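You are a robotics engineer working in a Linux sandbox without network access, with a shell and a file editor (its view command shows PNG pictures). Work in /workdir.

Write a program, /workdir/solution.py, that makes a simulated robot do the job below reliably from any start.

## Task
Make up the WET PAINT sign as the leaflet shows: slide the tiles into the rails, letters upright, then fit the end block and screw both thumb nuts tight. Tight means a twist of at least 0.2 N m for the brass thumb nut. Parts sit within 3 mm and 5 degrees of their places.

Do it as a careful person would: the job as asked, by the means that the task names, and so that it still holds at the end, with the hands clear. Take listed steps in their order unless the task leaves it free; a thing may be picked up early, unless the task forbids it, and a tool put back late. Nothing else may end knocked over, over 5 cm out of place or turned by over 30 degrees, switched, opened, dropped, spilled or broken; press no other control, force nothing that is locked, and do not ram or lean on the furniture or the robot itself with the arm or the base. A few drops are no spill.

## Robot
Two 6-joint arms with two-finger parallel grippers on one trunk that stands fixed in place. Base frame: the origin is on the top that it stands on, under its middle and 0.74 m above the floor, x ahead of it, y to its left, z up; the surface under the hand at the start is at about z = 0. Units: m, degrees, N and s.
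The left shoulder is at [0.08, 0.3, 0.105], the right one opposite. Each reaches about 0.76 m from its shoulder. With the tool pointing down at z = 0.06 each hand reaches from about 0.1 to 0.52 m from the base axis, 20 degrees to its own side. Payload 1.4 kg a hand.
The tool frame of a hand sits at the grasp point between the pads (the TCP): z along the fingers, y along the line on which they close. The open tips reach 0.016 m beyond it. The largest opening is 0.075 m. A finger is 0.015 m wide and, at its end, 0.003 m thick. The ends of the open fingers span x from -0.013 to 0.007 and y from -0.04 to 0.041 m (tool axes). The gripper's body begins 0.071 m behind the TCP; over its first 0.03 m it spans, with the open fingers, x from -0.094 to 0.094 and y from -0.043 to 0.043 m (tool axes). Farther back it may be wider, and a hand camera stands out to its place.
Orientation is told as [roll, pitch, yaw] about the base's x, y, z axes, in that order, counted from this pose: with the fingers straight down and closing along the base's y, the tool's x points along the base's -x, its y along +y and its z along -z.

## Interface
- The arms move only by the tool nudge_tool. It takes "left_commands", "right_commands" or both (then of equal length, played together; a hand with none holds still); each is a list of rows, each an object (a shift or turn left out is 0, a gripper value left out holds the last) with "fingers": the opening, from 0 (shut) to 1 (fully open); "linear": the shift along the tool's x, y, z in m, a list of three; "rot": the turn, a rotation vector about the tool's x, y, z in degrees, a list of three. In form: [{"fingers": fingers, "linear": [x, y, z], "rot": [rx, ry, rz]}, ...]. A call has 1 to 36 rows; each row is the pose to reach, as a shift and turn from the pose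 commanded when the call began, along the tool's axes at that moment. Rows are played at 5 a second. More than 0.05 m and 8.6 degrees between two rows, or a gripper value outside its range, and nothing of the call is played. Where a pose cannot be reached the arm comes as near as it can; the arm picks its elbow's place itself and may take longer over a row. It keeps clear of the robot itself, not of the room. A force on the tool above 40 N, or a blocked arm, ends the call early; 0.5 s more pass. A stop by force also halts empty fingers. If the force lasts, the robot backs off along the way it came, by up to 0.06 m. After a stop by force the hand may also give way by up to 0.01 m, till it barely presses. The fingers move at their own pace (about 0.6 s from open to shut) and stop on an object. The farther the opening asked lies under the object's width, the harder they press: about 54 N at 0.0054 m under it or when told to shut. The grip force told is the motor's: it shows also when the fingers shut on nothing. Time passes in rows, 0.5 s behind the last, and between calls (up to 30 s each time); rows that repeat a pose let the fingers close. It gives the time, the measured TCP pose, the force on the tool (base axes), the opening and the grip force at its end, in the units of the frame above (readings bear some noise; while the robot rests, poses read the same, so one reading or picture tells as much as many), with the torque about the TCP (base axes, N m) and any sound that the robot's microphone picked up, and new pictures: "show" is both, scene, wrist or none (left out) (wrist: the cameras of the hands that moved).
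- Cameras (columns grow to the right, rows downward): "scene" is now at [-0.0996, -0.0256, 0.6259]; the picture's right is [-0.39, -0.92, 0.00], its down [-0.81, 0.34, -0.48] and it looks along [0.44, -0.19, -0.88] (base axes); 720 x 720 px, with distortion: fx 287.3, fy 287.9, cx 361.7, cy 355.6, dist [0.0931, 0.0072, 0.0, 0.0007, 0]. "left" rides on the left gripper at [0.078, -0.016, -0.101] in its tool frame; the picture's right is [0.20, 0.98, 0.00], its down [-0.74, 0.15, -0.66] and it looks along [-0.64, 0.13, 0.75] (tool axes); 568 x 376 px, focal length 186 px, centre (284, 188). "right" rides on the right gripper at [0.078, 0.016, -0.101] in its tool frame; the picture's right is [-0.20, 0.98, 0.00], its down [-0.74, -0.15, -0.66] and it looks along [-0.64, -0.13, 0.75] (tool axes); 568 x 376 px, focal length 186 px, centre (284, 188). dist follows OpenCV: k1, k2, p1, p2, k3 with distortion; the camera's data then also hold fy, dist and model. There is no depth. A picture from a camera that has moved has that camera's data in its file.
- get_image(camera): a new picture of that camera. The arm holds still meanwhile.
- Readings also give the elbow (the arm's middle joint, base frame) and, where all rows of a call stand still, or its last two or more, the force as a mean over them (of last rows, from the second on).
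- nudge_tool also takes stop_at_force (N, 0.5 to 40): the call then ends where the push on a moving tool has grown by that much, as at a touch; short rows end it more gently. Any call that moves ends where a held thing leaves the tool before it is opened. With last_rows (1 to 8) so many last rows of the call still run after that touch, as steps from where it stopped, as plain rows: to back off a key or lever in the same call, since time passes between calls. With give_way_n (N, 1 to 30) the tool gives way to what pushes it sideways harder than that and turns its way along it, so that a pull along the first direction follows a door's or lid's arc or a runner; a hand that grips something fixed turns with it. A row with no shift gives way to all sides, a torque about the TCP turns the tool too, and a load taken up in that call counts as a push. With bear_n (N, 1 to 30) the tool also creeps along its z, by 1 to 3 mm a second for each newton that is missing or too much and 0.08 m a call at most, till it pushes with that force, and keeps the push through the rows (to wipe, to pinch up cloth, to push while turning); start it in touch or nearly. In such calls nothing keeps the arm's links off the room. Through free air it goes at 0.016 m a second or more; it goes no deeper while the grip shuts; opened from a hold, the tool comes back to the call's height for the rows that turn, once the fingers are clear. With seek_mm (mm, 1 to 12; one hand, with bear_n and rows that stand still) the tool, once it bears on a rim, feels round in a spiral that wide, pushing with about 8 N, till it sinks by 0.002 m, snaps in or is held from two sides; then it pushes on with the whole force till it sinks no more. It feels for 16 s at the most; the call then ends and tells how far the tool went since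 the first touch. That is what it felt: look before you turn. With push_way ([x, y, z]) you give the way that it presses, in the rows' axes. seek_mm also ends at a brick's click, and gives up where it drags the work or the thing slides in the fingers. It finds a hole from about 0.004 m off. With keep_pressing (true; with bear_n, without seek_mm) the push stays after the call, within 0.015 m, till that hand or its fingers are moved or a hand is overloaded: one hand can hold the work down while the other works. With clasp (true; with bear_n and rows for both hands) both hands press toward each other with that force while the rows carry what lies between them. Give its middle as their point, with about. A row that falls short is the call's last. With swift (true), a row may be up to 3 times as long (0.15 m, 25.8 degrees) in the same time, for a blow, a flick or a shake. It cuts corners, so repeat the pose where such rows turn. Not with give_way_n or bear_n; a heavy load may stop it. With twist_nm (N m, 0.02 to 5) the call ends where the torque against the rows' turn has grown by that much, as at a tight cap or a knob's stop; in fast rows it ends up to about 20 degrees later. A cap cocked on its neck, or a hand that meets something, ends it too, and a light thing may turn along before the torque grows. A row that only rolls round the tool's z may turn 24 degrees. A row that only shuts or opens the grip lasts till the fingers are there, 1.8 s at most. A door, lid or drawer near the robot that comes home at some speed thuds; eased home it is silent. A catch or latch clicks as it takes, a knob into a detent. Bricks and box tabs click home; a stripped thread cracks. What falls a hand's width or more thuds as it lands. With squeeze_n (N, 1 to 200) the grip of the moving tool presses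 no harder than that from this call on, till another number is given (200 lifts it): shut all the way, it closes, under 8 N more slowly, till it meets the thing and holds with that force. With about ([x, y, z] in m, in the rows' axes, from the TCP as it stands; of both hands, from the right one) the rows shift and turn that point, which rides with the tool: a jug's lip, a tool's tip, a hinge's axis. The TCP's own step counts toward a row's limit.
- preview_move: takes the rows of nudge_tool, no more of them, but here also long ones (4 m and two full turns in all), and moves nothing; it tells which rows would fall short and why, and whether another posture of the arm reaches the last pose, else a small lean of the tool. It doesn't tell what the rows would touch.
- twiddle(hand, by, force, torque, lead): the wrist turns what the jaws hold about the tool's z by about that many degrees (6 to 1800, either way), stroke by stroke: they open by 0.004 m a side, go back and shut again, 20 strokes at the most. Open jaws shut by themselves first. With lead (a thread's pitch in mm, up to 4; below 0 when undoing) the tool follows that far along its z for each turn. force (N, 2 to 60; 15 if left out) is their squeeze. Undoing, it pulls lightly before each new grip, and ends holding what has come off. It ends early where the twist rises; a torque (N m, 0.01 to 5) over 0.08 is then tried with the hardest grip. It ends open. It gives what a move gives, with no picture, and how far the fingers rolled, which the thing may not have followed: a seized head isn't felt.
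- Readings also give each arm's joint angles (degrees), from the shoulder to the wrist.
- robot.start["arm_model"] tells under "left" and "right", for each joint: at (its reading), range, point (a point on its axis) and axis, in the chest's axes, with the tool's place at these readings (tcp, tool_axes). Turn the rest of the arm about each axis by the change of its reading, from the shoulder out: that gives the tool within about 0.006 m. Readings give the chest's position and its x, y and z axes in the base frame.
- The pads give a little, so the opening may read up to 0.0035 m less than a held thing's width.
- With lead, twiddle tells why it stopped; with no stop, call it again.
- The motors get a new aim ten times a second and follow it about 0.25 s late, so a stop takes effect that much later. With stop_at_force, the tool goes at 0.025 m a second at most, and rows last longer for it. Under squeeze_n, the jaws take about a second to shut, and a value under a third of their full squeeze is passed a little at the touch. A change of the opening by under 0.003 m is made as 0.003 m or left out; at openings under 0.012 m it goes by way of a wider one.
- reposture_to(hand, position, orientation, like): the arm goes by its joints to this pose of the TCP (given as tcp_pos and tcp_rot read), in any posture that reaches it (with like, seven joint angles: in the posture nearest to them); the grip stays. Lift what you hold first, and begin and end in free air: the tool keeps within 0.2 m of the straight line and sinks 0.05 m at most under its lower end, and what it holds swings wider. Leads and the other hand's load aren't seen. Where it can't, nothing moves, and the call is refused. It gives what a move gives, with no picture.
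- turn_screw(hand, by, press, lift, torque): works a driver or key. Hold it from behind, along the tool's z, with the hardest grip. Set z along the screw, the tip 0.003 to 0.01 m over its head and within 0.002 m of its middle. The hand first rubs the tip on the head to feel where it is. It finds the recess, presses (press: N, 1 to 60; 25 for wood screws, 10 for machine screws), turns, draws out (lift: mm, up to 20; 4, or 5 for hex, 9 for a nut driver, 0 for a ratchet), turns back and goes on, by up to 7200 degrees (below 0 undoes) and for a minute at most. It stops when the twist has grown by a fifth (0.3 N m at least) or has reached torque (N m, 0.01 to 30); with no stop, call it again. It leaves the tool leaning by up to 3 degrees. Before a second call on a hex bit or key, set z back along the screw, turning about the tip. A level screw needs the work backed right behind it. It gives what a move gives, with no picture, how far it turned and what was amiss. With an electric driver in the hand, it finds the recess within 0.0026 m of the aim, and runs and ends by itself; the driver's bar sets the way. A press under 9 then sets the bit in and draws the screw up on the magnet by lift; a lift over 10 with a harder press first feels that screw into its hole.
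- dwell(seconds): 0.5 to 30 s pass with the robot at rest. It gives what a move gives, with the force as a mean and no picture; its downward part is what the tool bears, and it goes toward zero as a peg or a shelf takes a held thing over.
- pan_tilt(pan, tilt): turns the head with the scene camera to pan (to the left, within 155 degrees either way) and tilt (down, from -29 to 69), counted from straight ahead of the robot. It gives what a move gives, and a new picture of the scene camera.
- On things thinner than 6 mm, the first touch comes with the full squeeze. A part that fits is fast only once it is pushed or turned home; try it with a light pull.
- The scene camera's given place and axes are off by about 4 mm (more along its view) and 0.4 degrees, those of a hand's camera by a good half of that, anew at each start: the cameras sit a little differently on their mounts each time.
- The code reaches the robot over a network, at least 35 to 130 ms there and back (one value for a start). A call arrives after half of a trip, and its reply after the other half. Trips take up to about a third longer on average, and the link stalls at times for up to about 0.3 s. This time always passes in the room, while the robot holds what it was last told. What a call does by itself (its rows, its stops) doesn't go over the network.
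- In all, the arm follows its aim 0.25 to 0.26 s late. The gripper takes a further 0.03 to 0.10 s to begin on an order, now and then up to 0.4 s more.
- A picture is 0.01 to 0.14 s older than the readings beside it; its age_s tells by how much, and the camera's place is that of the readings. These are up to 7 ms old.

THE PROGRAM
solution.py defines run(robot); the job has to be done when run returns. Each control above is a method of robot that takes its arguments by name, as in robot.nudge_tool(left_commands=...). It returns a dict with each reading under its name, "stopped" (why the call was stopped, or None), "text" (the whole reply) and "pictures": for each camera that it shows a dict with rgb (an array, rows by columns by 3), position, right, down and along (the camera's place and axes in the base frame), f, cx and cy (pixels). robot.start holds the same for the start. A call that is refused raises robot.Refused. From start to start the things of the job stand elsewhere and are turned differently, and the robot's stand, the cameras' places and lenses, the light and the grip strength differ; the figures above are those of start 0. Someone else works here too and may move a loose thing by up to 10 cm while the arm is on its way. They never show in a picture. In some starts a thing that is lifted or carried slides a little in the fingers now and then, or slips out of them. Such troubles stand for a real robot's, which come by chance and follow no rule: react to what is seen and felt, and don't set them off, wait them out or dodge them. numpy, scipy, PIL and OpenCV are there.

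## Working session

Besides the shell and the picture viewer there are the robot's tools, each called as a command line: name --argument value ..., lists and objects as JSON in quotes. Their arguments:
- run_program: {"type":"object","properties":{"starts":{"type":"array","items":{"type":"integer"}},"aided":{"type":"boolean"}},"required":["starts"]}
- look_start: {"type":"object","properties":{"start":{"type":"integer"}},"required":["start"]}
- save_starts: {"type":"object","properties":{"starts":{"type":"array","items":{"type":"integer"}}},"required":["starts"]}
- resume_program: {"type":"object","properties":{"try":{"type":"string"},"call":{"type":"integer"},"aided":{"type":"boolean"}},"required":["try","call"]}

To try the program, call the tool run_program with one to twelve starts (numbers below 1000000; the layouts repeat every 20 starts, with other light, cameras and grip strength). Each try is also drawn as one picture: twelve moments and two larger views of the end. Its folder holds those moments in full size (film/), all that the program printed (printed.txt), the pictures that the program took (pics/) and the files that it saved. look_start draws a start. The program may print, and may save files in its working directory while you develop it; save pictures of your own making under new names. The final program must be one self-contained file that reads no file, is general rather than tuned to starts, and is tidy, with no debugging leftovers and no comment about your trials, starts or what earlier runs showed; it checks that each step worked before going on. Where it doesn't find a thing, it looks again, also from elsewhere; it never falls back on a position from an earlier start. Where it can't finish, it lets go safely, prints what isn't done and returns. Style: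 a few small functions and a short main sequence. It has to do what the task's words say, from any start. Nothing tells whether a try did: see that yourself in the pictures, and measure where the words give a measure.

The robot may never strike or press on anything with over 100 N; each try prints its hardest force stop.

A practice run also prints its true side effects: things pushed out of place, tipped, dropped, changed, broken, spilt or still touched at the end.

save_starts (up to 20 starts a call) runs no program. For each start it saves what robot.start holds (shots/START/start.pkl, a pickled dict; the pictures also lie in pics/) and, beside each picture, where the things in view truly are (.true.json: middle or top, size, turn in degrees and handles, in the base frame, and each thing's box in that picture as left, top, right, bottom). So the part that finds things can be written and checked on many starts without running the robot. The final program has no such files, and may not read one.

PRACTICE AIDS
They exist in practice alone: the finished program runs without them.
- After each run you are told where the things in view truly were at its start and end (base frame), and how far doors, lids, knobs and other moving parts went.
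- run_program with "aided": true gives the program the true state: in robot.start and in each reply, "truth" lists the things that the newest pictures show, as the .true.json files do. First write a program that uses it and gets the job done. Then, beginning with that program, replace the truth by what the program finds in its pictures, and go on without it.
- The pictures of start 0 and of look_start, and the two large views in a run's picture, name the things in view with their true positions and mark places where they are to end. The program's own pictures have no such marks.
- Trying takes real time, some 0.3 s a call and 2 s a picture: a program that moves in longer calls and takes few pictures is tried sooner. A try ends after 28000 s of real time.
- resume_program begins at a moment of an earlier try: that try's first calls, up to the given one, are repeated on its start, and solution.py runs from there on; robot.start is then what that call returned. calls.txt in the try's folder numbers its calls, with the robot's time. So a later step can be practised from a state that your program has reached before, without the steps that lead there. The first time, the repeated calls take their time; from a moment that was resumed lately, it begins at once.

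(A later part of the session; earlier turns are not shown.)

run_program --starts '[823,829,836,827,824,820,832,838,831,821,835,830]'

```text
start 823: the program ran to its end; ended at 1856 s after 1677 calls; force stops 0; side effects: none; picture: runs/079_start823/film.png
truly, at the start (base frame, m): railed sign board middle [0.3, 0.074, 0.019], turned -148.0 degrees; diamond tile middle [0.424, 0.416, 0.011], turned -88.0 degrees; letter w tile middle [0.46, -0.195, 0.011], turned -81.0 degrees; letter e tile middle [0.335, 0.503, 0.011], turned -88.0 degrees; letter t tile middle [0.252, 0.411, 0.011], turned -88.0 degrees; diamond tile middle [0.387, -0.282, 0.011], turned -81.0 degrees; letter p tile middle [0.249, 0.501, 0.011], turned -88.0 degrees; letter a tile middle [0.472, -0.269, 0.011], turned -81.0 degrees; letter i tile middle [0.421, 0.506, 0.011], turned -88.0 degrees; letter n tile middle [0.338, 0.413, 0.011], turned -88.0 degrees; letter t tile middle [0.375, -0.208, 0.011], turned -81.0 degrees; end block middle [0.428, -0.354, 0.01], turned -81.0 degrees; brass thumb nut middle [0.253, -0.116, 0.007], turned 81.0 degrees; brass thumb nut middle [0.069, -0.171, 0.007], turned -136.0 degrees; end block tray middle [0.387, -0.285, 0.007], turned -81.0 degrees; tile tray middle [0.336, 0.458, 0.007], turned -88.0 degrees
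truly, at the end (base frame, m): railed sign board middle [0.299, 0.077, 0.019], turned -149.0 degrees; diamond tile middle [0.243, 0.001, 0.021], turned -149.0 degrees; letter w tile middle [0.356, 0.069, 0.021], turned -149.0 degrees; letter e tile middle [0.318, 0.046, 0.021], turned -149.0 degrees; letter t tile middle [0.206, 0.063, 0.021], turned -149.0 degrees; diamond tile middle [0.394, 0.091, 0.021], turned -149.0 degrees; letter p tile middle [0.357, 0.153, 0.021], turned -149.0 degrees; letter a tile middle [0.319, 0.131, 0.021], turned -149.0 degrees; letter i tile middle [0.281, 0.108, 0.021], turned -149.0 degrees; letter n tile middle [0.244, 0.085, 0.021], turned -149.0 degrees; letter t tile middle [0.28, 0.024, 0.021], turned -149.0 degrees; end block middle [0.182, 0.007, 0.02], turned 31.0 degrees; brass thumb nut middle [0.22, -0.057, 0.033], turned 85.0 degrees; brass thumb nut middle [0.144, 0.071, 0.033], turned 105.0 degrees; orange t-shirt middle [0.297, -0.54, 0.035], its own corners (two of the hem, then the upper outer ends) [[0.216, -0.535, 0.002], [0.292, -0.517, 0.001], [0.313, -0.638, 0.001], [0.236, -0.467, 0.003]], the middle of its top edge [0.389, -0.593, 0.002], 17% lying open; tile tray middle [0.336, 0.458, 0.007], turned -88.0 degrees
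tile 2 of *WET*: something is in the way of the W
a thumb nut: something is in the way of the nut
The sign is made up.

start 829: the program ran to its end; ended at 1846 s after 988 calls; force stops 0; side effects: none; picture: runs/079_start829/film.png
truly, at the start (base frame, m): railed sign board middle [0.279, 0.121, 0.019], turned -5.0 degrees; diamond tile middle [0.437, 0.405, 0.011], turned -81.0 degrees; letter w tile middle [0.465, -0.187, 0.011], turned -85.0 degrees; letter e tile middle [0.338, 0.481, 0.011], turned -81.0 degrees; letter t tile middle [0.267, 0.379, 0.011], turned -81.0 degrees; diamond tile middle [0.386, -0.269, 0.011], turned -85.0 degrees; letter p tile middle [0.253, 0.467, 0.011], turned -81.0 degrees; letter a tile middle [0.471, -0.262, 0.011], turned -85.0 degrees; letter i tile middle [0.423, 0.494, 0.011], turned -81.0 degrees; letter n tile middle [0.352, 0.392, 0.011], turned -81.0 degrees; letter t tile middle [0.38, -0.194, 0.011], turned -85.0 degrees; end block middle [0.421, -0.343, 0.01], turned -85.0 degrees; brass thumb nut middle [0.267, -0.191, 0.011], turned -125.0 degrees; brass thumb nut middle [0.12, -0.132, 0.007], turned -35.0 degrees; end block tray middle [0.386, -0.272, 0.007], turned -85.0 degrees; tile tray middle [0.345, 0.436, 0.007], turned -81.0 degrees
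truly, at the end (base frame, m): railed sign board middle [0.28, 0.121, 0.019], turned -5.0 degrees; diamond tile middle [0.195, 0.164, 0.021], turned -5.0 degrees; letter w tile middle [0.239, 0.16, 0.021], turned -5.0 degrees; letter e tile middle [0.283, 0.156, 0.021], turned -5.0 degrees; letter t tile middle [0.364, 0.077, 0.021], turned -5.0 degrees; diamond tile middle [0.37, 0.149, 0.021], turned -5.0 degrees; letter p tile middle [0.189, 0.093, 0.021], turned -5.0 degrees; letter a tile middle [0.232, 0.089, 0.021], turned -5.0 degrees; letter i tile middle [0.276, 0.085, 0.021], turned -5.0 degrees; letter n tile middle [0.32, 0.081, 0.021], turned -5.0 degrees; letter t tile middle [0.326, 0.153, 0.021], turned -5.0 degrees; end block middle [0.416, 0.108, 0.02], turned -5.0 degrees; brass thumb nut middle [0.423, 0.183, 0.033], turned 20.0 degrees; brass thumb nut middle [0.41, 0.035, 0.033], turned -9.0 degrees; orange t-shirt middle [0.297, -0.54, 0.035], its own corners (two of the hem, then the upper outer ends) [[0.216, -0.535, 0.002], [0.292, -0.517, 0.001], [0.313, -0.638, 0.001], [0.236, -0.467, 0.003]], the middle of its top edge [0.389, -0.593, 0.002], 17% lying open; tile tray middle [0.345, 0.436, 0.007], turned -81.0 degrees
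tile 2 of *WET*: the W is not where it was
The sign is made up.

start 836: the program ran to its end; ended at 1771 s after 978 calls; force stops 0; side effects: none; picture: runs/079_start836/film.png
truly, at the start (base frame, m): railed sign board middle [0.254, 0.107, 0.019], turned 6.0 degrees; diamond tile middle [0.395, 0.39, 0.011], turned -98.0 degrees; letter w tile middle [0.408, -0.219, 0.011], turned -91.0 degrees; letter e tile middle [0.322, 0.491, 0.011], turned -98.0 degrees; diamond tile middle [0.321, -0.293, 0.011], turned -91.0 degrees; letter p tile middle [0.236, 0.502, 0.011], turned -98.0 degrees; letter a tile middle [0.407, -0.294, 0.011], turned -91.0 degrees; letter i tile middle [0.407, 0.479, 0.011], turned -98.0 degrees; letter n tile middle [0.31, 0.402, 0.011], turned -98.0 degrees; letter t tile middle [0.322, -0.218, 0.011], turned -91.0 degrees; end block middle [0.35, -0.37, 0.01], turned -91.0 degrees; brass thumb nut middle [0.256, -0.228, 0.011], turned 74.0 degrees; brass thumb nut middle [0.096, -0.106, 0.007], turned -44.0 degrees; end block tray middle [0.321, -0.296, 0.007], turned -91.0 degrees; tile tray middle [0.316, 0.446, 0.007], turned -98.0 degrees; orange t-shirt middle [0.297, -0.54, 0.035], its own corners (two of the hem, then the upper outer ends) [[0.216, -0.535, 0.002], [0.292, -0.517, 0.001], [0.313, -0.638, 0.001], [0.236, -0.467, 0.003]], the middle of its top edge [0.389, -0.593, 0.002], 17% lying open
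truly, at the end (base frame, m): railed sign board middle [0.253, 0.108, 0.019], turned 6.0 degrees; diamond tile middle [0.161, 0.134, 0.021], turned 6.0 degrees; letter w tile middle [0.205, 0.139, 0.021], turned 6.0 degrees; letter e tile middle [0.249, 0.143, 0.021], turned 6.0 degrees; letter t tile middle [0.292, 0.148, 0.021], turned 6.0 degrees; diamond tile middle [0.336, 0.153, 0.021], turned 6.0 degrees; letter p tile middle [0.169, 0.062, 0.021], turned 6.0 degrees; letter a tile middle [0.213, 0.067, 0.021], turned 6.0 degrees; letter i tile middle [0.257, 0.071, 0.021], turned 6.0 degrees; letter n tile middle [0.3, 0.076, 0.021], turned 6.0 degrees; letter t tile middle [0.344, 0.081, 0.021], turned 6.0 degrees; end block middle [0.389, 0.122, 0.02], turned 6.0 degrees; brass thumb nut middle [0.397, 0.049, 0.033], turned -24.0 degrees; brass thumb nut middle [0.381, 0.196, 0.033], turned -127.0 degrees; orange t-shirt middle [0.297, -0.54, 0.035], its own corners (two of the hem, then the upper outer ends) [[0.216, -0.535, 0.002], [0.292, -0.517, 0.001], [0.313, -0.638, 0.001], [0.236, -0.467, 0.003]], the middle of its top edge [0.389, -0.593, 0.002], 17% lying open; tile tray middle [0.316, 0.446, 0.007], turned -98.0 degrees
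The sign is made up.

start 827: the program ran to its end; ended at 1651 s after 931 calls; force stops 0; side effects: none; picture: runs/079_start827/film.png
truly, at the start (base frame, m): railed sign board middle [0.253, -0.006, 0.019], turned -161.0 degrees; diamond tile middle [0.35, 0.264, 0.011], turned -94.0 degrees; letter w tile middle [0.378, -0.375, 0.011], turned -95.0 degrees; letter e tile middle [0.27, 0.359, 0.011], turned -94.0 degrees; letter t tile middle [0.179, 0.275, 0.011], turned -94.0 degrees; diamond tile middle [0.286, -0.442, 0.011], turned -95.0 degrees; letter p tile middle [0.184, 0.365, 0.011], turned -94.0 degrees; letter a tile middle [0.371, -0.449, 0.011], turned -95.0 degrees; letter i tile middle [0.356, 0.354, 0.011], turned -94.0 degrees; letter n tile middle [0.264, 0.27, 0.011], turned -94.0 degrees; letter t tile middle [0.293, -0.367, 0.011], turned -95.0 degrees; end block middle [0.309, -0.521, 0.01], turned -95.0 degrees; brass thumb nut middle [0.206, -0.232, 0.007], turned -95.0 degrees; tile tray middle [0.267, 0.314, 0.007], turned -94.0 degrees; wet paint sign leaflet middle [0.554, -0.183, 0.133], turned -91.0 degrees; end block tray middle [0.286, -0.445, 0.007], turned -95.0 degrees
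truly, at the end (base frame, m): railed sign board middle [0.254, -0.005, 0.019], turned -162.0 degrees; diamond tile middle [0.349, -0.012, 0.021], turned -162.0 degrees; letter w tile middle [0.307, -0.025, 0.021], turned -162.0 degrees; letter e tile middle [0.265, -0.039, 0.021], turned -162.0 degrees; letter t tile middle [0.224, -0.053, 0.021], turned -162.0 degrees; diamond tile middle [0.182, -0.066, 0.021], turned -162.0 degrees; letter p tile middle [0.327, 0.057, 0.021], turned -162.0 degrees; letter a tile middle [0.285, 0.043, 0.021], turned -162.0 degrees; letter i tile middle [0.243, 0.03, 0.021], turned -162.0 degrees; letter n tile middle [0.201, 0.016, 0.021], turned -162.0 degrees; letter t tile middle [0.159, 0.002, 0.021], turned -162.0 degrees; end block middle [0.123, -0.048, 0.02], turned 18.0 degrees; brass thumb nut middle [0.101, 0.023, 0.033], turned -56.0 degrees; brass thumb nut middle [0.147, -0.118, 0.033], turned -107.0 degrees; orange t-shirt middle [0.247, -0.69, 0.035], its own corners (two of the hem, then the upper outer ends) [[0.166, -0.685, 0.002], [0.242, -0.667, 0.001], [0.263, -0.788, 0.001], [0.186, -0.617, 0.003]], the middle of its top edge [0.339, -0.743, 0.002], 17% lying open; end block tray middle [0.286, -0.445, 0.007], turned -95.0 degrees
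The sign is made up.

start 824: the program ran to its end; ended at 1965 s after 1141 calls; force stops 0; side effects: none; picture: runs/079_start824/film.png
truly, at the start (base frame, m): railed sign board middle [0.393, -0.105, 0.019], turned 87.0 degrees; diamond tile middle [0.418, 0.169, 0.011], turned -85.0 degrees; letter w tile middle [0.438, -0.38, 0.011], turned -89.0 degrees; letter e tile middle [0.325, 0.252, 0.011], turned -85.0 degrees; letter t tile middle [0.247, 0.155, 0.011], turned -85.0 degrees; diamond tile middle [0.354, -0.457, 0.011], turned -89.0 degrees; letter p tile middle [0.239, 0.244, 0.011], turned -85.0 degrees; letter a tile middle [0.44, -0.455, 0.011], turned -89.0 degrees; letter i tile middle [0.411, 0.259, 0.011], turned -85.0 degrees; letter n tile middle [0.333, 0.162, 0.011], turned -85.0 degrees; letter t tile middle [0.352, -0.382, 0.011], turned -89.0 degrees; end block middle [0.386, -0.533, 0.01], turned -89.0 degrees; brass thumb nut middle [0.247, -0.275, 0.007], turned -129.0 degrees; tile tray middle [0.329, 0.207, 0.007], turned -85.0 degrees; end block tray middle [0.354, -0.46, 0.007], turned -89.0 degrees; wet paint sign leaflet middle [0.623, -0.082, 0.133], turned -90.0 degrees
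truly, at the end (base frame, m): railed sign board middle [0.392, -0.102, 0.019], turned 88.0 degrees; diamond tile middle [0.352, -0.19, 0.021], turned 88.0 degrees; letter w tile middle [0.354, -0.146, 0.021], turned 88.0 degrees; letter e tile middle [0.356, -0.102, 0.021], turned 88.0 degrees; letter t tile middle [0.358, -0.058, 0.021], turned 88.0 degrees; diamond tile middle [0.36, -0.014, 0.021], turned 88.0 degrees; letter p tile middle [0.424, -0.192, 0.021], turned 88.0 degrees; letter a tile middle [0.426, -0.148, 0.021], turned 88.0 degrees; letter i tile middle [0.428, -0.104, 0.021], turned 88.0 degrees; letter n tile middle [0.43, -0.06, 0.021], turned 88.0 degrees; letter t tile middle [0.431, -0.016, 0.021], turned 88.0 degrees; end block middle [0.397, 0.033, 0.02], turned -92.0 degrees; brass thumb nut middle [0.323, 0.037, 0.033], turned 163.0 degrees; brass thumb nut middle [0.471, 0.031, 0.033], turned -113.0 degrees; orange t-shirt middle [0.297, -0.74, 0.035], its own corners (two of the hem, then the upper outer ends) [[0.216, -0.735, 0.002], [0.292, -0.717, 0.001], [0.313, -0.838, 0.001], [0.236, -0.667, 0.003]], the middle of its top edge [0.389, -0.793, 0.002], 17% lying open; end block tray middle [0.354, -0.46, 0.007], turned -89.0 degrees
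tile 1 of *WET*: the * sits badly in the hand
The sign is made up.

start 820: the program ran to its end; ended at 1441 s after 790 calls; force stops 0; side effects: none; picture: runs/079_start820/film.png
truly, at the start (base frame, m): railed sign board middle [0.305, -0.224, 0.019], turned 41.0 degrees; diamond tile middle [0.434, 0.081, 0.011], turned -88.0 degrees; letter w tile middle [0.465, -0.526, 0.011], turned -97.0 degrees; letter e tile middle [0.345, 0.169, 0.011], turned -88.0 degrees; letter t tile middle [0.262, 0.076, 0.011], turned -88.0 degrees; diamond tile middle [0.371, -0.59, 0.011], turned -97.0 degrees; letter p tile middle [0.259, 0.166, 0.011], turned -88.0 degrees; letter a tile middle [0.457, -0.6, 0.011], turned -97.0 degrees; letter i tile middle [0.431, 0.171, 0.011], turned -88.0 degrees; letter n tile middle [0.348, 0.079, 0.011], turned -88.0 degrees; letter t tile middle [0.38, -0.516, 0.011], turned -97.0 degrees; end block middle [0.392, -0.67, 0.01], turned -97.0 degrees; brass thumb nut middle [0.106, -0.461, 0.007], turned -152.0 degrees; brass thumb nut middle [0.257, -0.564, 0.011], turned -47.0 degrees; tile tray middle [0.346, 0.124, 0.007], turned -88.0 degrees; end block tray middle [0.371, -0.593, 0.007], turned -97.0 degrees
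truly, at the end (base frame, m): railed sign board middle [0.305, -0.223, 0.019], turned 41.0 degrees; diamond tile middle [0.215, -0.254, 0.021], turned 41.0 degrees; letter w tile middle [0.248, -0.225, 0.021], turned 41.0 degrees; letter e tile middle [0.282, -0.196, 0.021], turned 41.0 degrees; letter t tile middle [0.315, -0.168, 0.021], turned 41.0 degrees; diamond tile middle [0.348, -0.139, 0.021], turned 41.0 degrees; letter p tile middle [0.262, -0.308, 0.021], turned 41.0 degrees; letter a tile middle [0.295, -0.279, 0.021], turned 41.0 degrees; letter i tile middle [0.329, -0.25, 0.021], turned 41.0 degrees; letter n tile middle [0.362, -0.222, 0.021], turned 41.0 degrees; letter t tile middle [0.396, -0.193, 0.021], turned 41.0 degrees; end block middle [0.409, -0.135, 0.02], turned -139.0 degrees; brass thumb nut middle [0.457, -0.19, 0.033], turned 38.0 degrees; brass thumb nut middle [0.361, -0.078, 0.033], turned -69.0 degrees; end block tray middle [0.371, -0.593, 0.007], turned -97.0 degrees; orange t-shirt middle [0.297, -0.84, 0.035], its own corners (two of the hem, then the upper outer ends) [[0.216, -0.835, 0.002], [0.292, -0.817, 0.001], [0.313, -0.938, 0.001], [0.236, -0.767, 0.003]], the middle of its top edge [0.389, -0.893, 0.002], 17% lying open
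The sign is made up.

start 832: the program ran to its end; ended at 1487 s after 818 calls; force stops 0; side effects: none; picture: runs/079_start832/film.png
truly, at the start (base frame, m): railed sign board middle [0.357, -0.235, 0.019], turned -114.0 degrees; diamond tile middle [0.447, 0.086, 0.011], turned -96.0 degrees; letter w tile middle [0.442, -0.481, 0.011], turned -91.0 degrees; letter e tile middle [0.371, 0.185, 0.011], turned -96.0 degrees; letter t tile middle [0.276, 0.105, 0.011], turned -96.0 degrees; diamond tile middle [0.355, -0.555, 0.011], turned -91.0 degrees; letter p tile middle [0.286, 0.195, 0.011], turned -96.0 degrees; letter a tile middle [0.441, -0.556, 0.011], turned -91.0 degrees; letter i tile middle [0.457, 0.175, 0.011], turned -96.0 degrees; letter n tile middle [0.361, 0.096, 0.011], turned -96.0 degrees; letter t tile middle [0.356, -0.48, 0.011], turned -91.0 degrees; end block middle [0.384, -0.632, 0.01], turned -91.0 degrees; brass thumb nut middle [0.289, -0.488, 0.011], turned 160.0 degrees; brass thumb nut middle [0.107, -0.448, 0.007], turned 60.0 degrees; end block tray middle [0.355, -0.558, 0.007], turned -91.0 degrees; tile tray middle [0.366, 0.14, 0.007], turned -96.0 degrees
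truly, at the end (base frame, m): railed sign board middle [0.357, -0.235, 0.019], turned -114.0 degrees; diamond tile middle [0.354, -0.33, 0.021], turned -115.0 degrees; letter w tile middle [0.408, -0.209, 0.021], turned -115.0 degrees; letter e tile middle [0.39, -0.25, 0.021], turned -115.0 degrees; letter t tile middle [0.289, -0.3, 0.021], turned -114.0 degrees; diamond tile middle [0.427, -0.17, 0.021], turned -115.0 degrees; letter p tile middle [0.361, -0.14, 0.021], turned -114.0 degrees; letter a tile middle [0.343, -0.18, 0.021], turned -114.0 degrees; letter i tile middle [0.325, -0.22, 0.021], turned -114.0 degrees; letter n tile middle [0.307, -0.26, 0.021], turned -114.0 degrees; letter t tile middle [0.372, -0.29, 0.021], turned -115.0 degrees; end block middle [0.301, -0.359, 0.02], turned -114.0 degrees; brass thumb nut middle [0.368, -0.39, 0.033], turned -160.0 degrees; brass thumb nut middle [0.234, -0.329, 0.033], turned 91.0 degrees; end block tray middle [0.355, -0.558, 0.007], turned -91.0 degrees; orange t-shirt middle [0.297, -0.84, 0.035], its own corners (two of the hem, then the upper outer ends) [[0.216, -0.835, 0.002], [0.292, -0.817, 0.001], [0.313, -0.938, 0.001], [0.236, -0.767, 0.003]], the middle of its top edge [0.389, -0.893, 0.002], 17% lying open
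The sign is made up.

start 838: the program ran to its end; ended at 1439 s after 804 calls; force stops 0; side effects: none; picture: runs/079_start838/film.png
truly, at the start (base frame, m): railed sign board middle [0.304, -0.09, 0.019], turned -177.0 degrees; diamond tile middle [0.431, 0.143, 0.011], turned -101.0 degrees; letter w tile middle [0.396, -0.355, 0.011], turned -86.0 degrees; letter e tile middle [0.363, 0.248, 0.011], turned -101.0 degrees; letter t tile middle [0.262, 0.175, 0.011], turned -101.0 degrees; diamond tile middle [0.316, -0.436, 0.011], turned -86.0 degrees; letter p tile middle [0.279, 0.264, 0.011], turned -101.0 degrees; letter a tile middle [0.402, -0.429, 0.011], turned -86.0 degrees; letter i tile middle [0.448, 0.231, 0.011], turned -101.0 degrees; letter n tile middle [0.346, 0.159, 0.011], turned -101.0 degrees; letter t tile middle [0.31, -0.361, 0.011], turned -86.0 degrees; end block middle [0.352, -0.51, 0.01], turned -86.0 degrees; brass thumb nut middle [0.198, -0.237, 0.007], turned -118.0 degrees; tile tray middle [0.355, 0.203, 0.007], turned -101.0 degrees; end block tray middle [0.316, -0.439, 0.007], turned -86.0 degrees; wet paint sign leaflet middle [0.629, -0.146, 0.133], turned -91.0 degrees
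truly, at the end (base frame, m): railed sign board middle [0.303, -0.088, 0.019], turned -178.0 degrees; diamond tile middle [0.394, -0.121, 0.021], turned -178.0 degrees; letter w tile middle [0.35, -0.123, 0.021], turned -178.0 degrees; letter e tile middle [0.306, -0.125, 0.021], turned -178.0 degrees; letter t tile middle [0.262, -0.126, 0.021], turned -178.0 degrees; diamond tile middle [0.218, -0.128, 0.021], turned -178.0 degrees; letter p tile middle [0.391, -0.049, 0.021], turned -178.0 degrees; letter a tile middle [0.347, -0.051, 0.021], turned -178.0 degrees; letter i tile middle [0.303, -0.053, 0.021], turned -178.0 degrees; letter n tile middle [0.259, -0.054, 0.021], turned -178.0 degrees; letter t tile middle [0.215, -0.056, 0.021], turned -178.0 degrees; end block middle [0.168, -0.093, 0.02], turned 2.0 degrees; brass thumb nut middle [0.17, -0.168, 0.033], turned -163.0 degrees; brass thumb nut middle [0.164, -0.02, 0.033], turned -112.0 degrees; orange t-shirt middle [0.297, -0.74, 0.035], its own corners (two of the hem, then the upper outer ends) [[0.216, -0.735, 0.002], [0.292, -0.717, 0.001], [0.313, -0.838, 0.001], [0.236, -0.667, 0.003]], the middle of its top edge [0.389, -0.793, 0.002], 17% lying open; end block tray middle [0.316, -0.439, 0.007], turned -86.0 degrees
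tile 5 of *WET*: the * has been moved
The sign is made up.

start 831: the program ran to its end; ended at 1452 s after 823 calls; force stops 0; side effects: none; picture: runs/079_start831/film.png
truly, at the start (base frame, m): railed sign board middle [0.304, -0.133, 0.019], turned -105.0 degrees; diamond tile middle [0.443, 0.147, 0.011], turned -94.0 degrees; letter w tile middle [0.414, -0.374, 0.011], turned -84.0 degrees; letter e tile middle [0.363, 0.243, 0.011], turned -94.0 degrees; letter t tile middle [0.272, 0.159, 0.011], turned -94.0 degrees; diamond tile middle [0.337, -0.459, 0.011], turned -84.0 degrees; letter p tile middle [0.278, 0.249, 0.011], turned -94.0 degrees; letter a tile middle [0.422, -0.449, 0.011], turned -84.0 degrees; letter i tile middle [0.449, 0.237, 0.011], turned -94.0 degrees; letter n tile middle [0.358, 0.153, 0.011], turned -94.0 degrees; letter t tile middle [0.329, -0.384, 0.011], turned -84.0 degrees; end block middle [0.376, -0.532, 0.01], turned -84.0 degrees; brass thumb nut middle [0.234, -0.379, 0.011], turned 81.0 degrees; tile tray middle [0.361, 0.198, 0.007], turned -94.0 degrees; end block tray middle [0.337, -0.462, 0.007], turned -84.0 degrees; wet paint sign leaflet middle [0.631, -0.107, 0.133], turned -90.0 degrees
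truly, at the end (base frame, m): railed sign board middle [0.306, -0.134, 0.019], turned -104.0 degrees; diamond tile middle [0.319, -0.227, 0.021], turned -104.0 degrees; letter w tile middle [0.352, -0.099, 0.021], turned -104.0 degrees; letter e tile middle [0.341, -0.142, 0.021], turned -104.0 degrees; letter t tile middle [0.249, -0.209, 0.021], turned -104.0 degrees; diamond tile middle [0.363, -0.056, 0.021], turned -104.0 degrees; letter p tile middle [0.294, -0.039, 0.021], turned -104.0 degrees; letter a tile middle [0.282, -0.081, 0.021], turned -104.0 degrees; letter i tile middle [0.271, -0.124, 0.021], turned -104.0 degrees; letter n tile middle [0.26, -0.167, 0.021], turned -104.0 degrees; letter t tile middle [0.33, -0.184, 0.021], turned -104.0 degrees; end block middle [0.272, -0.266, 0.02], turned -104.0 degrees; brass thumb nut middle [0.344, -0.284, 0.033], turned 126.0 degrees; brass thumb nut middle [0.2, -0.248, 0.033], turned -15.0 degrees; orange t-shirt middle [0.297, -0.74, 0.035], its own corners (two of the hem, then the upper outer ends) [[0.216, -0.735, 0.002], [0.292, -0.717, 0.001], [0.313, -0.838, 0.001], [0.236, -0.667, 0.003]], the middle of its top edge [0.389, -0.793, 0.002], 17% lying open; end block tray middle [0.337, -0.462, 0.007], turned -84.0 degrees
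The sign is made up.

start 821: the program ran to its end; ended at 1589 s after 835 calls; force stops 0; side effects: none; picture: runs/079_start821/film.png
truly, at the start (base frame, m): railed sign board middle [0.308, -0.21, 0.019], turned 116.0 degrees; diamond tile middle [0.452, 0.074, 0.011], turned -91.0 degrees; letter w tile middle [0.451, -0.458, 0.011], turned -90.0 degrees; letter e tile middle [0.368, 0.166, 0.011], turned -91.0 degrees; letter t tile middle [0.28, 0.077, 0.011], turned -91.0 degrees; diamond tile middle [0.365, -0.534, 0.011], turned -90.0 degrees; letter p tile middle [0.282, 0.167, 0.011], turned -91.0 degrees; letter a tile middle [0.451, -0.533, 0.011], turned -90.0 degrees; letter i tile middle [0.454, 0.164, 0.011], turned -91.0 degrees; letter n tile middle [0.366, 0.076, 0.011], turned -91.0 degrees; letter t tile middle [0.365, -0.459, 0.011], turned -90.0 degrees; end block middle [0.395, -0.611, 0.01], turned -90.0 degrees; brass thumb nut middle [0.299, -0.514, 0.011], turned -6.0 degrees; brass thumb nut middle [0.123, -0.431, 0.007], turned 46.0 degrees; end block tray middle [0.365, -0.537, 0.007], turned -90.0 degrees; tile tray middle [0.367, 0.121, 0.007], turned -91.0 degrees
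truly, at the end (base frame, m): railed sign board middle [0.307, -0.211, 0.019], turned 117.0 degrees; diamond tile middle [0.315, -0.306, 0.021], turned 116.0 degrees; letter w tile middle [0.295, -0.267, 0.021], turned 116.0 degrees; letter e tile middle [0.275, -0.228, 0.021], turned 116.0 degrees; letter t tile middle [0.255, -0.188, 0.021], turned 116.0 degrees; diamond tile middle [0.236, -0.149, 0.021], turned 116.0 degrees; letter p tile middle [0.379, -0.274, 0.021], turned 116.0 degrees; letter a tile middle [0.359, -0.234, 0.021], turned 116.0 degrees; letter i tile middle [0.339, -0.195, 0.021], turned 116.0 degrees; letter n tile middle [0.32, -0.155, 0.021], turned 116.0 degrees; letter t tile middle [0.3, -0.116, 0.021], turned 116.0 degrees; end block middle [0.245, -0.089, 0.02], turned -63.0 degrees; brass thumb nut middle [0.18, -0.122, 0.033], turned 125.0 degrees; brass thumb nut middle [0.312, -0.055, 0.033], turned -49.0 degrees; end block tray middle [0.365, -0.537, 0.007], turned -90.0 degrees; orange t-shirt middle [0.297, -0.84, 0.035], its own corners (two of the hem, then the upper outer ends) [[0.216, -0.835, 0.002], [0.292, -0.817, 0.001], [0.313, -0.938, 0.001], [0.236, -0.767, 0.003]], the middle of its top edge [0.389, -0.893, 0.002], 17% lying open
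tile 4 of *WET*: the T has been moved
The sign is made up.

start 835: the program ran to its end; ended at 1595 s after 892 calls; force stops 0; side effects: none; picture: runs/079_start835/film.png
truly, at the start (base frame, m): railed sign board middle [0.361, -0.089, 0.019], turned -93.0 degrees; diamond tile middle [0.398, 0.186, 0.011], turned -101.0 degrees; letter w tile middle [0.472, -0.393, 0.011], turned -85.0 degrees; letter e tile middle [0.331, 0.291, 0.011], turned -101.0 degrees; letter t tile middle [0.229, 0.22, 0.011], turned -101.0 degrees; diamond tile middle [0.393, -0.475, 0.011], turned -85.0 degrees; letter p tile middle [0.247, 0.308, 0.011], turned -101.0 degrees; letter a tile middle [0.479, -0.468, 0.011], turned -85.0 degrees; letter i tile middle [0.416, 0.274, 0.011], turned -101.0 degrees; letter n tile middle [0.313, 0.203, 0.011], turned -101.0 degrees; letter t tile middle [0.386, -0.4, 0.011], turned -85.0 degrees; end block middle [0.429, -0.549, 0.01], turned -85.0 degrees; brass thumb nut middle [0.159, -0.239, 0.007], turned 120.0 degrees; tile tray middle [0.322, 0.247, 0.007], turned -101.0 degrees; end block tray middle [0.393, -0.478, 0.007], turned -85.0 degrees; orange t-shirt middle [0.297, -0.74, 0.035], its own corners (two of the hem, then the upper outer ends) [[0.216, -0.735, 0.002], [0.292, -0.717, 0.001], [0.313, -0.838, 0.001], [0.236, -0.667, 0.003]], the middle of its top edge [0.389, -0.793, 0.002], 17% lying open
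truly, at the end (base frame, m): railed sign board middle [0.362, -0.089, 0.019], turned -93.0 degrees; diamond tile middle [0.394, -0.178, 0.021], turned -93.0 degrees; letter w tile middle [0.401, -0.046, 0.021], turned -93.0 degrees; letter e tile middle [0.398, -0.09, 0.021], turned -93.0 degrees; letter t tile middle [0.322, -0.174, 0.021], turned -93.0 degrees; diamond tile middle [0.403, -0.002, 0.021], turned -93.0 degrees; letter p tile middle [0.331, 0.002, 0.021], turned -93.0 degrees; letter a tile middle [0.329, -0.042, 0.021], turned -93.0 degrees; letter i tile middle [0.327, -0.086, 0.021], turned -93.0 degrees; letter n tile middle [0.324, -0.13, 0.021], turned -93.0 degrees; letter t tile middle [0.396, -0.134, 0.021], turned -93.0 degrees; end block middle [0.356, -0.225, 0.02], turned -93.0 degrees; brass thumb nut middle [0.429, -0.229, 0.033], turned 163.0 degrees; brass thumb nut middle [0.282, -0.222, 0.033], turned 142.0 degrees; orange t-shirt middle [0.297, -0.74, 0.035], its own corners (two of the hem, then the upper outer ends) [[0.216, -0.735, 0.002], [0.292, -0.717, 0.001], [0.313, -0.838, 0.001], [0.236, -0.667, 0.003]], the middle of its top edge [0.389, -0.793, 0.002], 17% lying open; end block tray middle [0.393, -0.478, 0.007], turned -85.0 degrees
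tile 4 of *WET*: the T has been moved
the end block: a part slipped out of the right hand
The sign is made up.

start 830: the program ran to its end; ended at 1423 s after 753 calls; force stops 0; side effects: none; picture: runs/079_start830/film.png
truly, at the start (base frame, m): railed sign board middle [0.261, 0.027, 0.019], turned -21.0 degrees; diamond tile middle [0.424, 0.315, 0.011], turned -87.0 degrees; letter w tile middle [0.429, -0.275, 0.011], turned -90.0 degrees; letter e tile middle [0.333, 0.4, 0.011], turned -87.0 degrees; letter t tile middle [0.252, 0.305, 0.011], turned -87.0 degrees; diamond tile middle [0.343, -0.35, 0.011], turned -90.0 degrees; letter p tile middle [0.247, 0.395, 0.011], turned -87.0 degrees; letter a tile middle [0.429, -0.35, 0.011], turned -90.0 degrees; letter i tile middle [0.419, 0.405, 0.011], turned -87.0 degrees; letter n tile middle [0.338, 0.31, 0.011], turned -87.0 degrees; letter t tile middle [0.343, -0.275, 0.011], turned -90.0 degrees; end block middle [0.372, -0.427, 0.01], turned -90.0 degrees; brass thumb nut middle [0.152, -0.161, 0.007], turned -83.0 degrees; brass thumb nut middle [0.189, -0.243, 0.007], turned 166.0 degrees; tile tray middle [0.335, 0.355, 0.007], turned -87.0 degrees; end block tray middle [0.343, -0.353, 0.007], turned -90.0 degrees
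truly, at the end (base frame, m): railed sign board middle [0.261, 0.029, 0.019], turned -20.0 degrees; diamond tile middle [0.356, 0.032, 0.021], turned -20.0 degrees; letter w tile middle [0.232, 0.078, 0.021], turned -20.0 degrees; letter e tile middle [0.273, 0.063, 0.021], turned -20.0 degrees; letter t tile middle [0.331, -0.035, 0.021], turned -19.0 degrees; diamond tile middle [0.19, 0.093, 0.021], turned -20.0 degrees; letter p tile middle [0.166, 0.026, 0.021], turned -19.0 degrees; letter a tile middle [0.207, 0.011, 0.021], turned -19.0 degrees; letter i tile middle [0.249, -0.004, 0.021], turned -19.0 degrees; letter n tile middle [0.29, -0.02, 0.021], turned -19.0 degrees; letter t tile middle [0.314, 0.048, 0.021], turned -20.0 degrees; end block middle [0.39, -0.018, 0.02], turned -20.0 degrees; brass thumb nut middle [0.415, 0.051, 0.033], turned -68.0 degrees; brass thumb nut middle [0.364, -0.087, 0.033], turned 143.0 degrees; orange t-shirt middle [0.297, -0.64, 0.035], its own corners (two of the hem, then the upper outer ends) [[0.216, -0.635, 0.002], [0.292, -0.617, 0.001], [0.313, -0.738, 0.001], [0.236, -0.567, 0.003]], the middle of its top edge [0.389, -0.693, 0.002], 17% lying open; tile tray middle [0.335, 0.355, 0.007], turned -87.0 degrees
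The sign is made up.
```

```bash
cd /workdir && python3 dev/t_leaf.py 079; awk '{print $4}' runs/079_start823/calls.txt | sort | uniq -c; awk '{k=$4; if(k!=p){ if(n>25) print s, t, p, n; s=$1; t=$2; n=0}; n++; p=k}' runs/079_start823/calls.txt; sed -n 60,150p runs/079_start823/calls.txt | awk '{printf "%s:%s:%s ", $1,$2,substr($4,1,4)}'; cat tmp/m.py
```

```text
079 820:1.00(0,0) 821*:1.00(0,0) 823*:1.00(0,0) 824*:1.00(0,0) 827:1.00(0,0) 829*:1.00(0,0) 830:1.00(0,0) 831:1.00(0,0) 832:1.00(0,0) 835*:1.00(0,0) 836:1.00(0,0) 838*:1.00(0,0)
    121 get_image
    926 nudge_tool
      3 pan_tilt
    568 preview_move
     59 reposture_to
60:122.5:nudg 61:122.6:get_ 62:124.2:nudg 63:124.3:get_ 64:125.5:nudg 65:126.3:nudg 66:127.2:nudg 67:128.0:nudg 68:129.4:nudg 69:130.4:nudg 70:131.2:repo 71:138.3:nudg 72:138.4:get_ 73:142.4:nudg 74:143.4:nudg 75:144.2:repo 76:150.9:nudg 77:150.9:get_ 78:153.2:nudg 79:154.2:nudg 80:155.3:nudg 81:156.1:repo 82:157.0:nudg 83:158.2:nudg 84:158.9:repo 85:166.7:nudg 86:169.7:nudg 87:170.4:nudg 88:171.2:repo 89:172.4:pan_ 90:179.8:nudg 91:179.9:prev 92:181.3:nudg 93:181.4:prev 94:182.3:nudg 95:182.4:prev 96:190.0:nudg 97:190.0:get_ 98:193.2:nudg 99:193.3:prev 100:194.6:nudg 101:194.6:prev 102:195.6:nudg 103:195.6:prev 104:196.8:nudg 105:196.8:get_ 106:198.4:nudg 107:198.4:get_ 108:199.6:nudg 109:200.3:nudg 110:201.5:nudg 111:202.2:nudg 112:203.0:nudg 113:204.4:nudg 114:205.4:nudg 115:206.2:repo 116:211.9:nudg 117:212.0:get_ 118:213.4:nudg 119:213.5:get_ 120:214.6:nudg 121:215.5:nudg 122:218.3:nudg 123:219.4:nudg 124:220.2:repo 125:220.2:get_ 126:228.4:nudg 127:233.2:nudg 128:234.1:nudg 129:234.8:repo 130:235.6:nudg 131:235.7:prev 132:236.6:nudg 133:236.6:prev 134:244.4:nudg 135:244.5:get_ 136:246.1:nudg 137:246.1:get_ 138:247.3:nudg 139:248.5:nudg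 140:249.2:nudg 141:250.0:nudg 142:250.7:nudg 143:251.5:nudg 144:252.9:nudg 145:253.9:nudg 146:254.6:repo 147:260.6:nudg 148:260.6:get_ 149:262.3:nudg 150:262.3:get_ import cv2,sys,numpy as np,glob
run=glob.glob(f'/workdir/runs/{sys.argv[1]}*')[0]; sc=float(sys.argv[2]); nc=int(sys.argv[3]); ims=[]; crop=None
for a in sys.argv[4:]:
    if ',' in a: crop=[int(v) for v in a.split(',')]; continue
    im=cv2.imread(sorted(glob.glob(f'{run}/pics/{int(a):03d}_*.png'))[0])
    if im.shape[0]==720: im=im[130:506,76:644]
    if crop: im=im[crop[1]:crop[1]+crop[3],crop[0]:crop[0]+crop[2]]
    im=cv2.resize(im,None,fx=sc,fy=sc,interpolation=cv2.INTER_AREA if sc<1 else cv2.INTER_CUBIC); cv2.putText(im,a,(5,22),0,0.7,(0,255,255),2); ims.append(im)
while len(ims)%nc: ims.append(ims[0]*0)
cv2.imwrite('/workdir/tmp/v.png',np.vstack([np.hstack(ims[k:k+nc]) for k in range(0,len(ims),nc)]))
```

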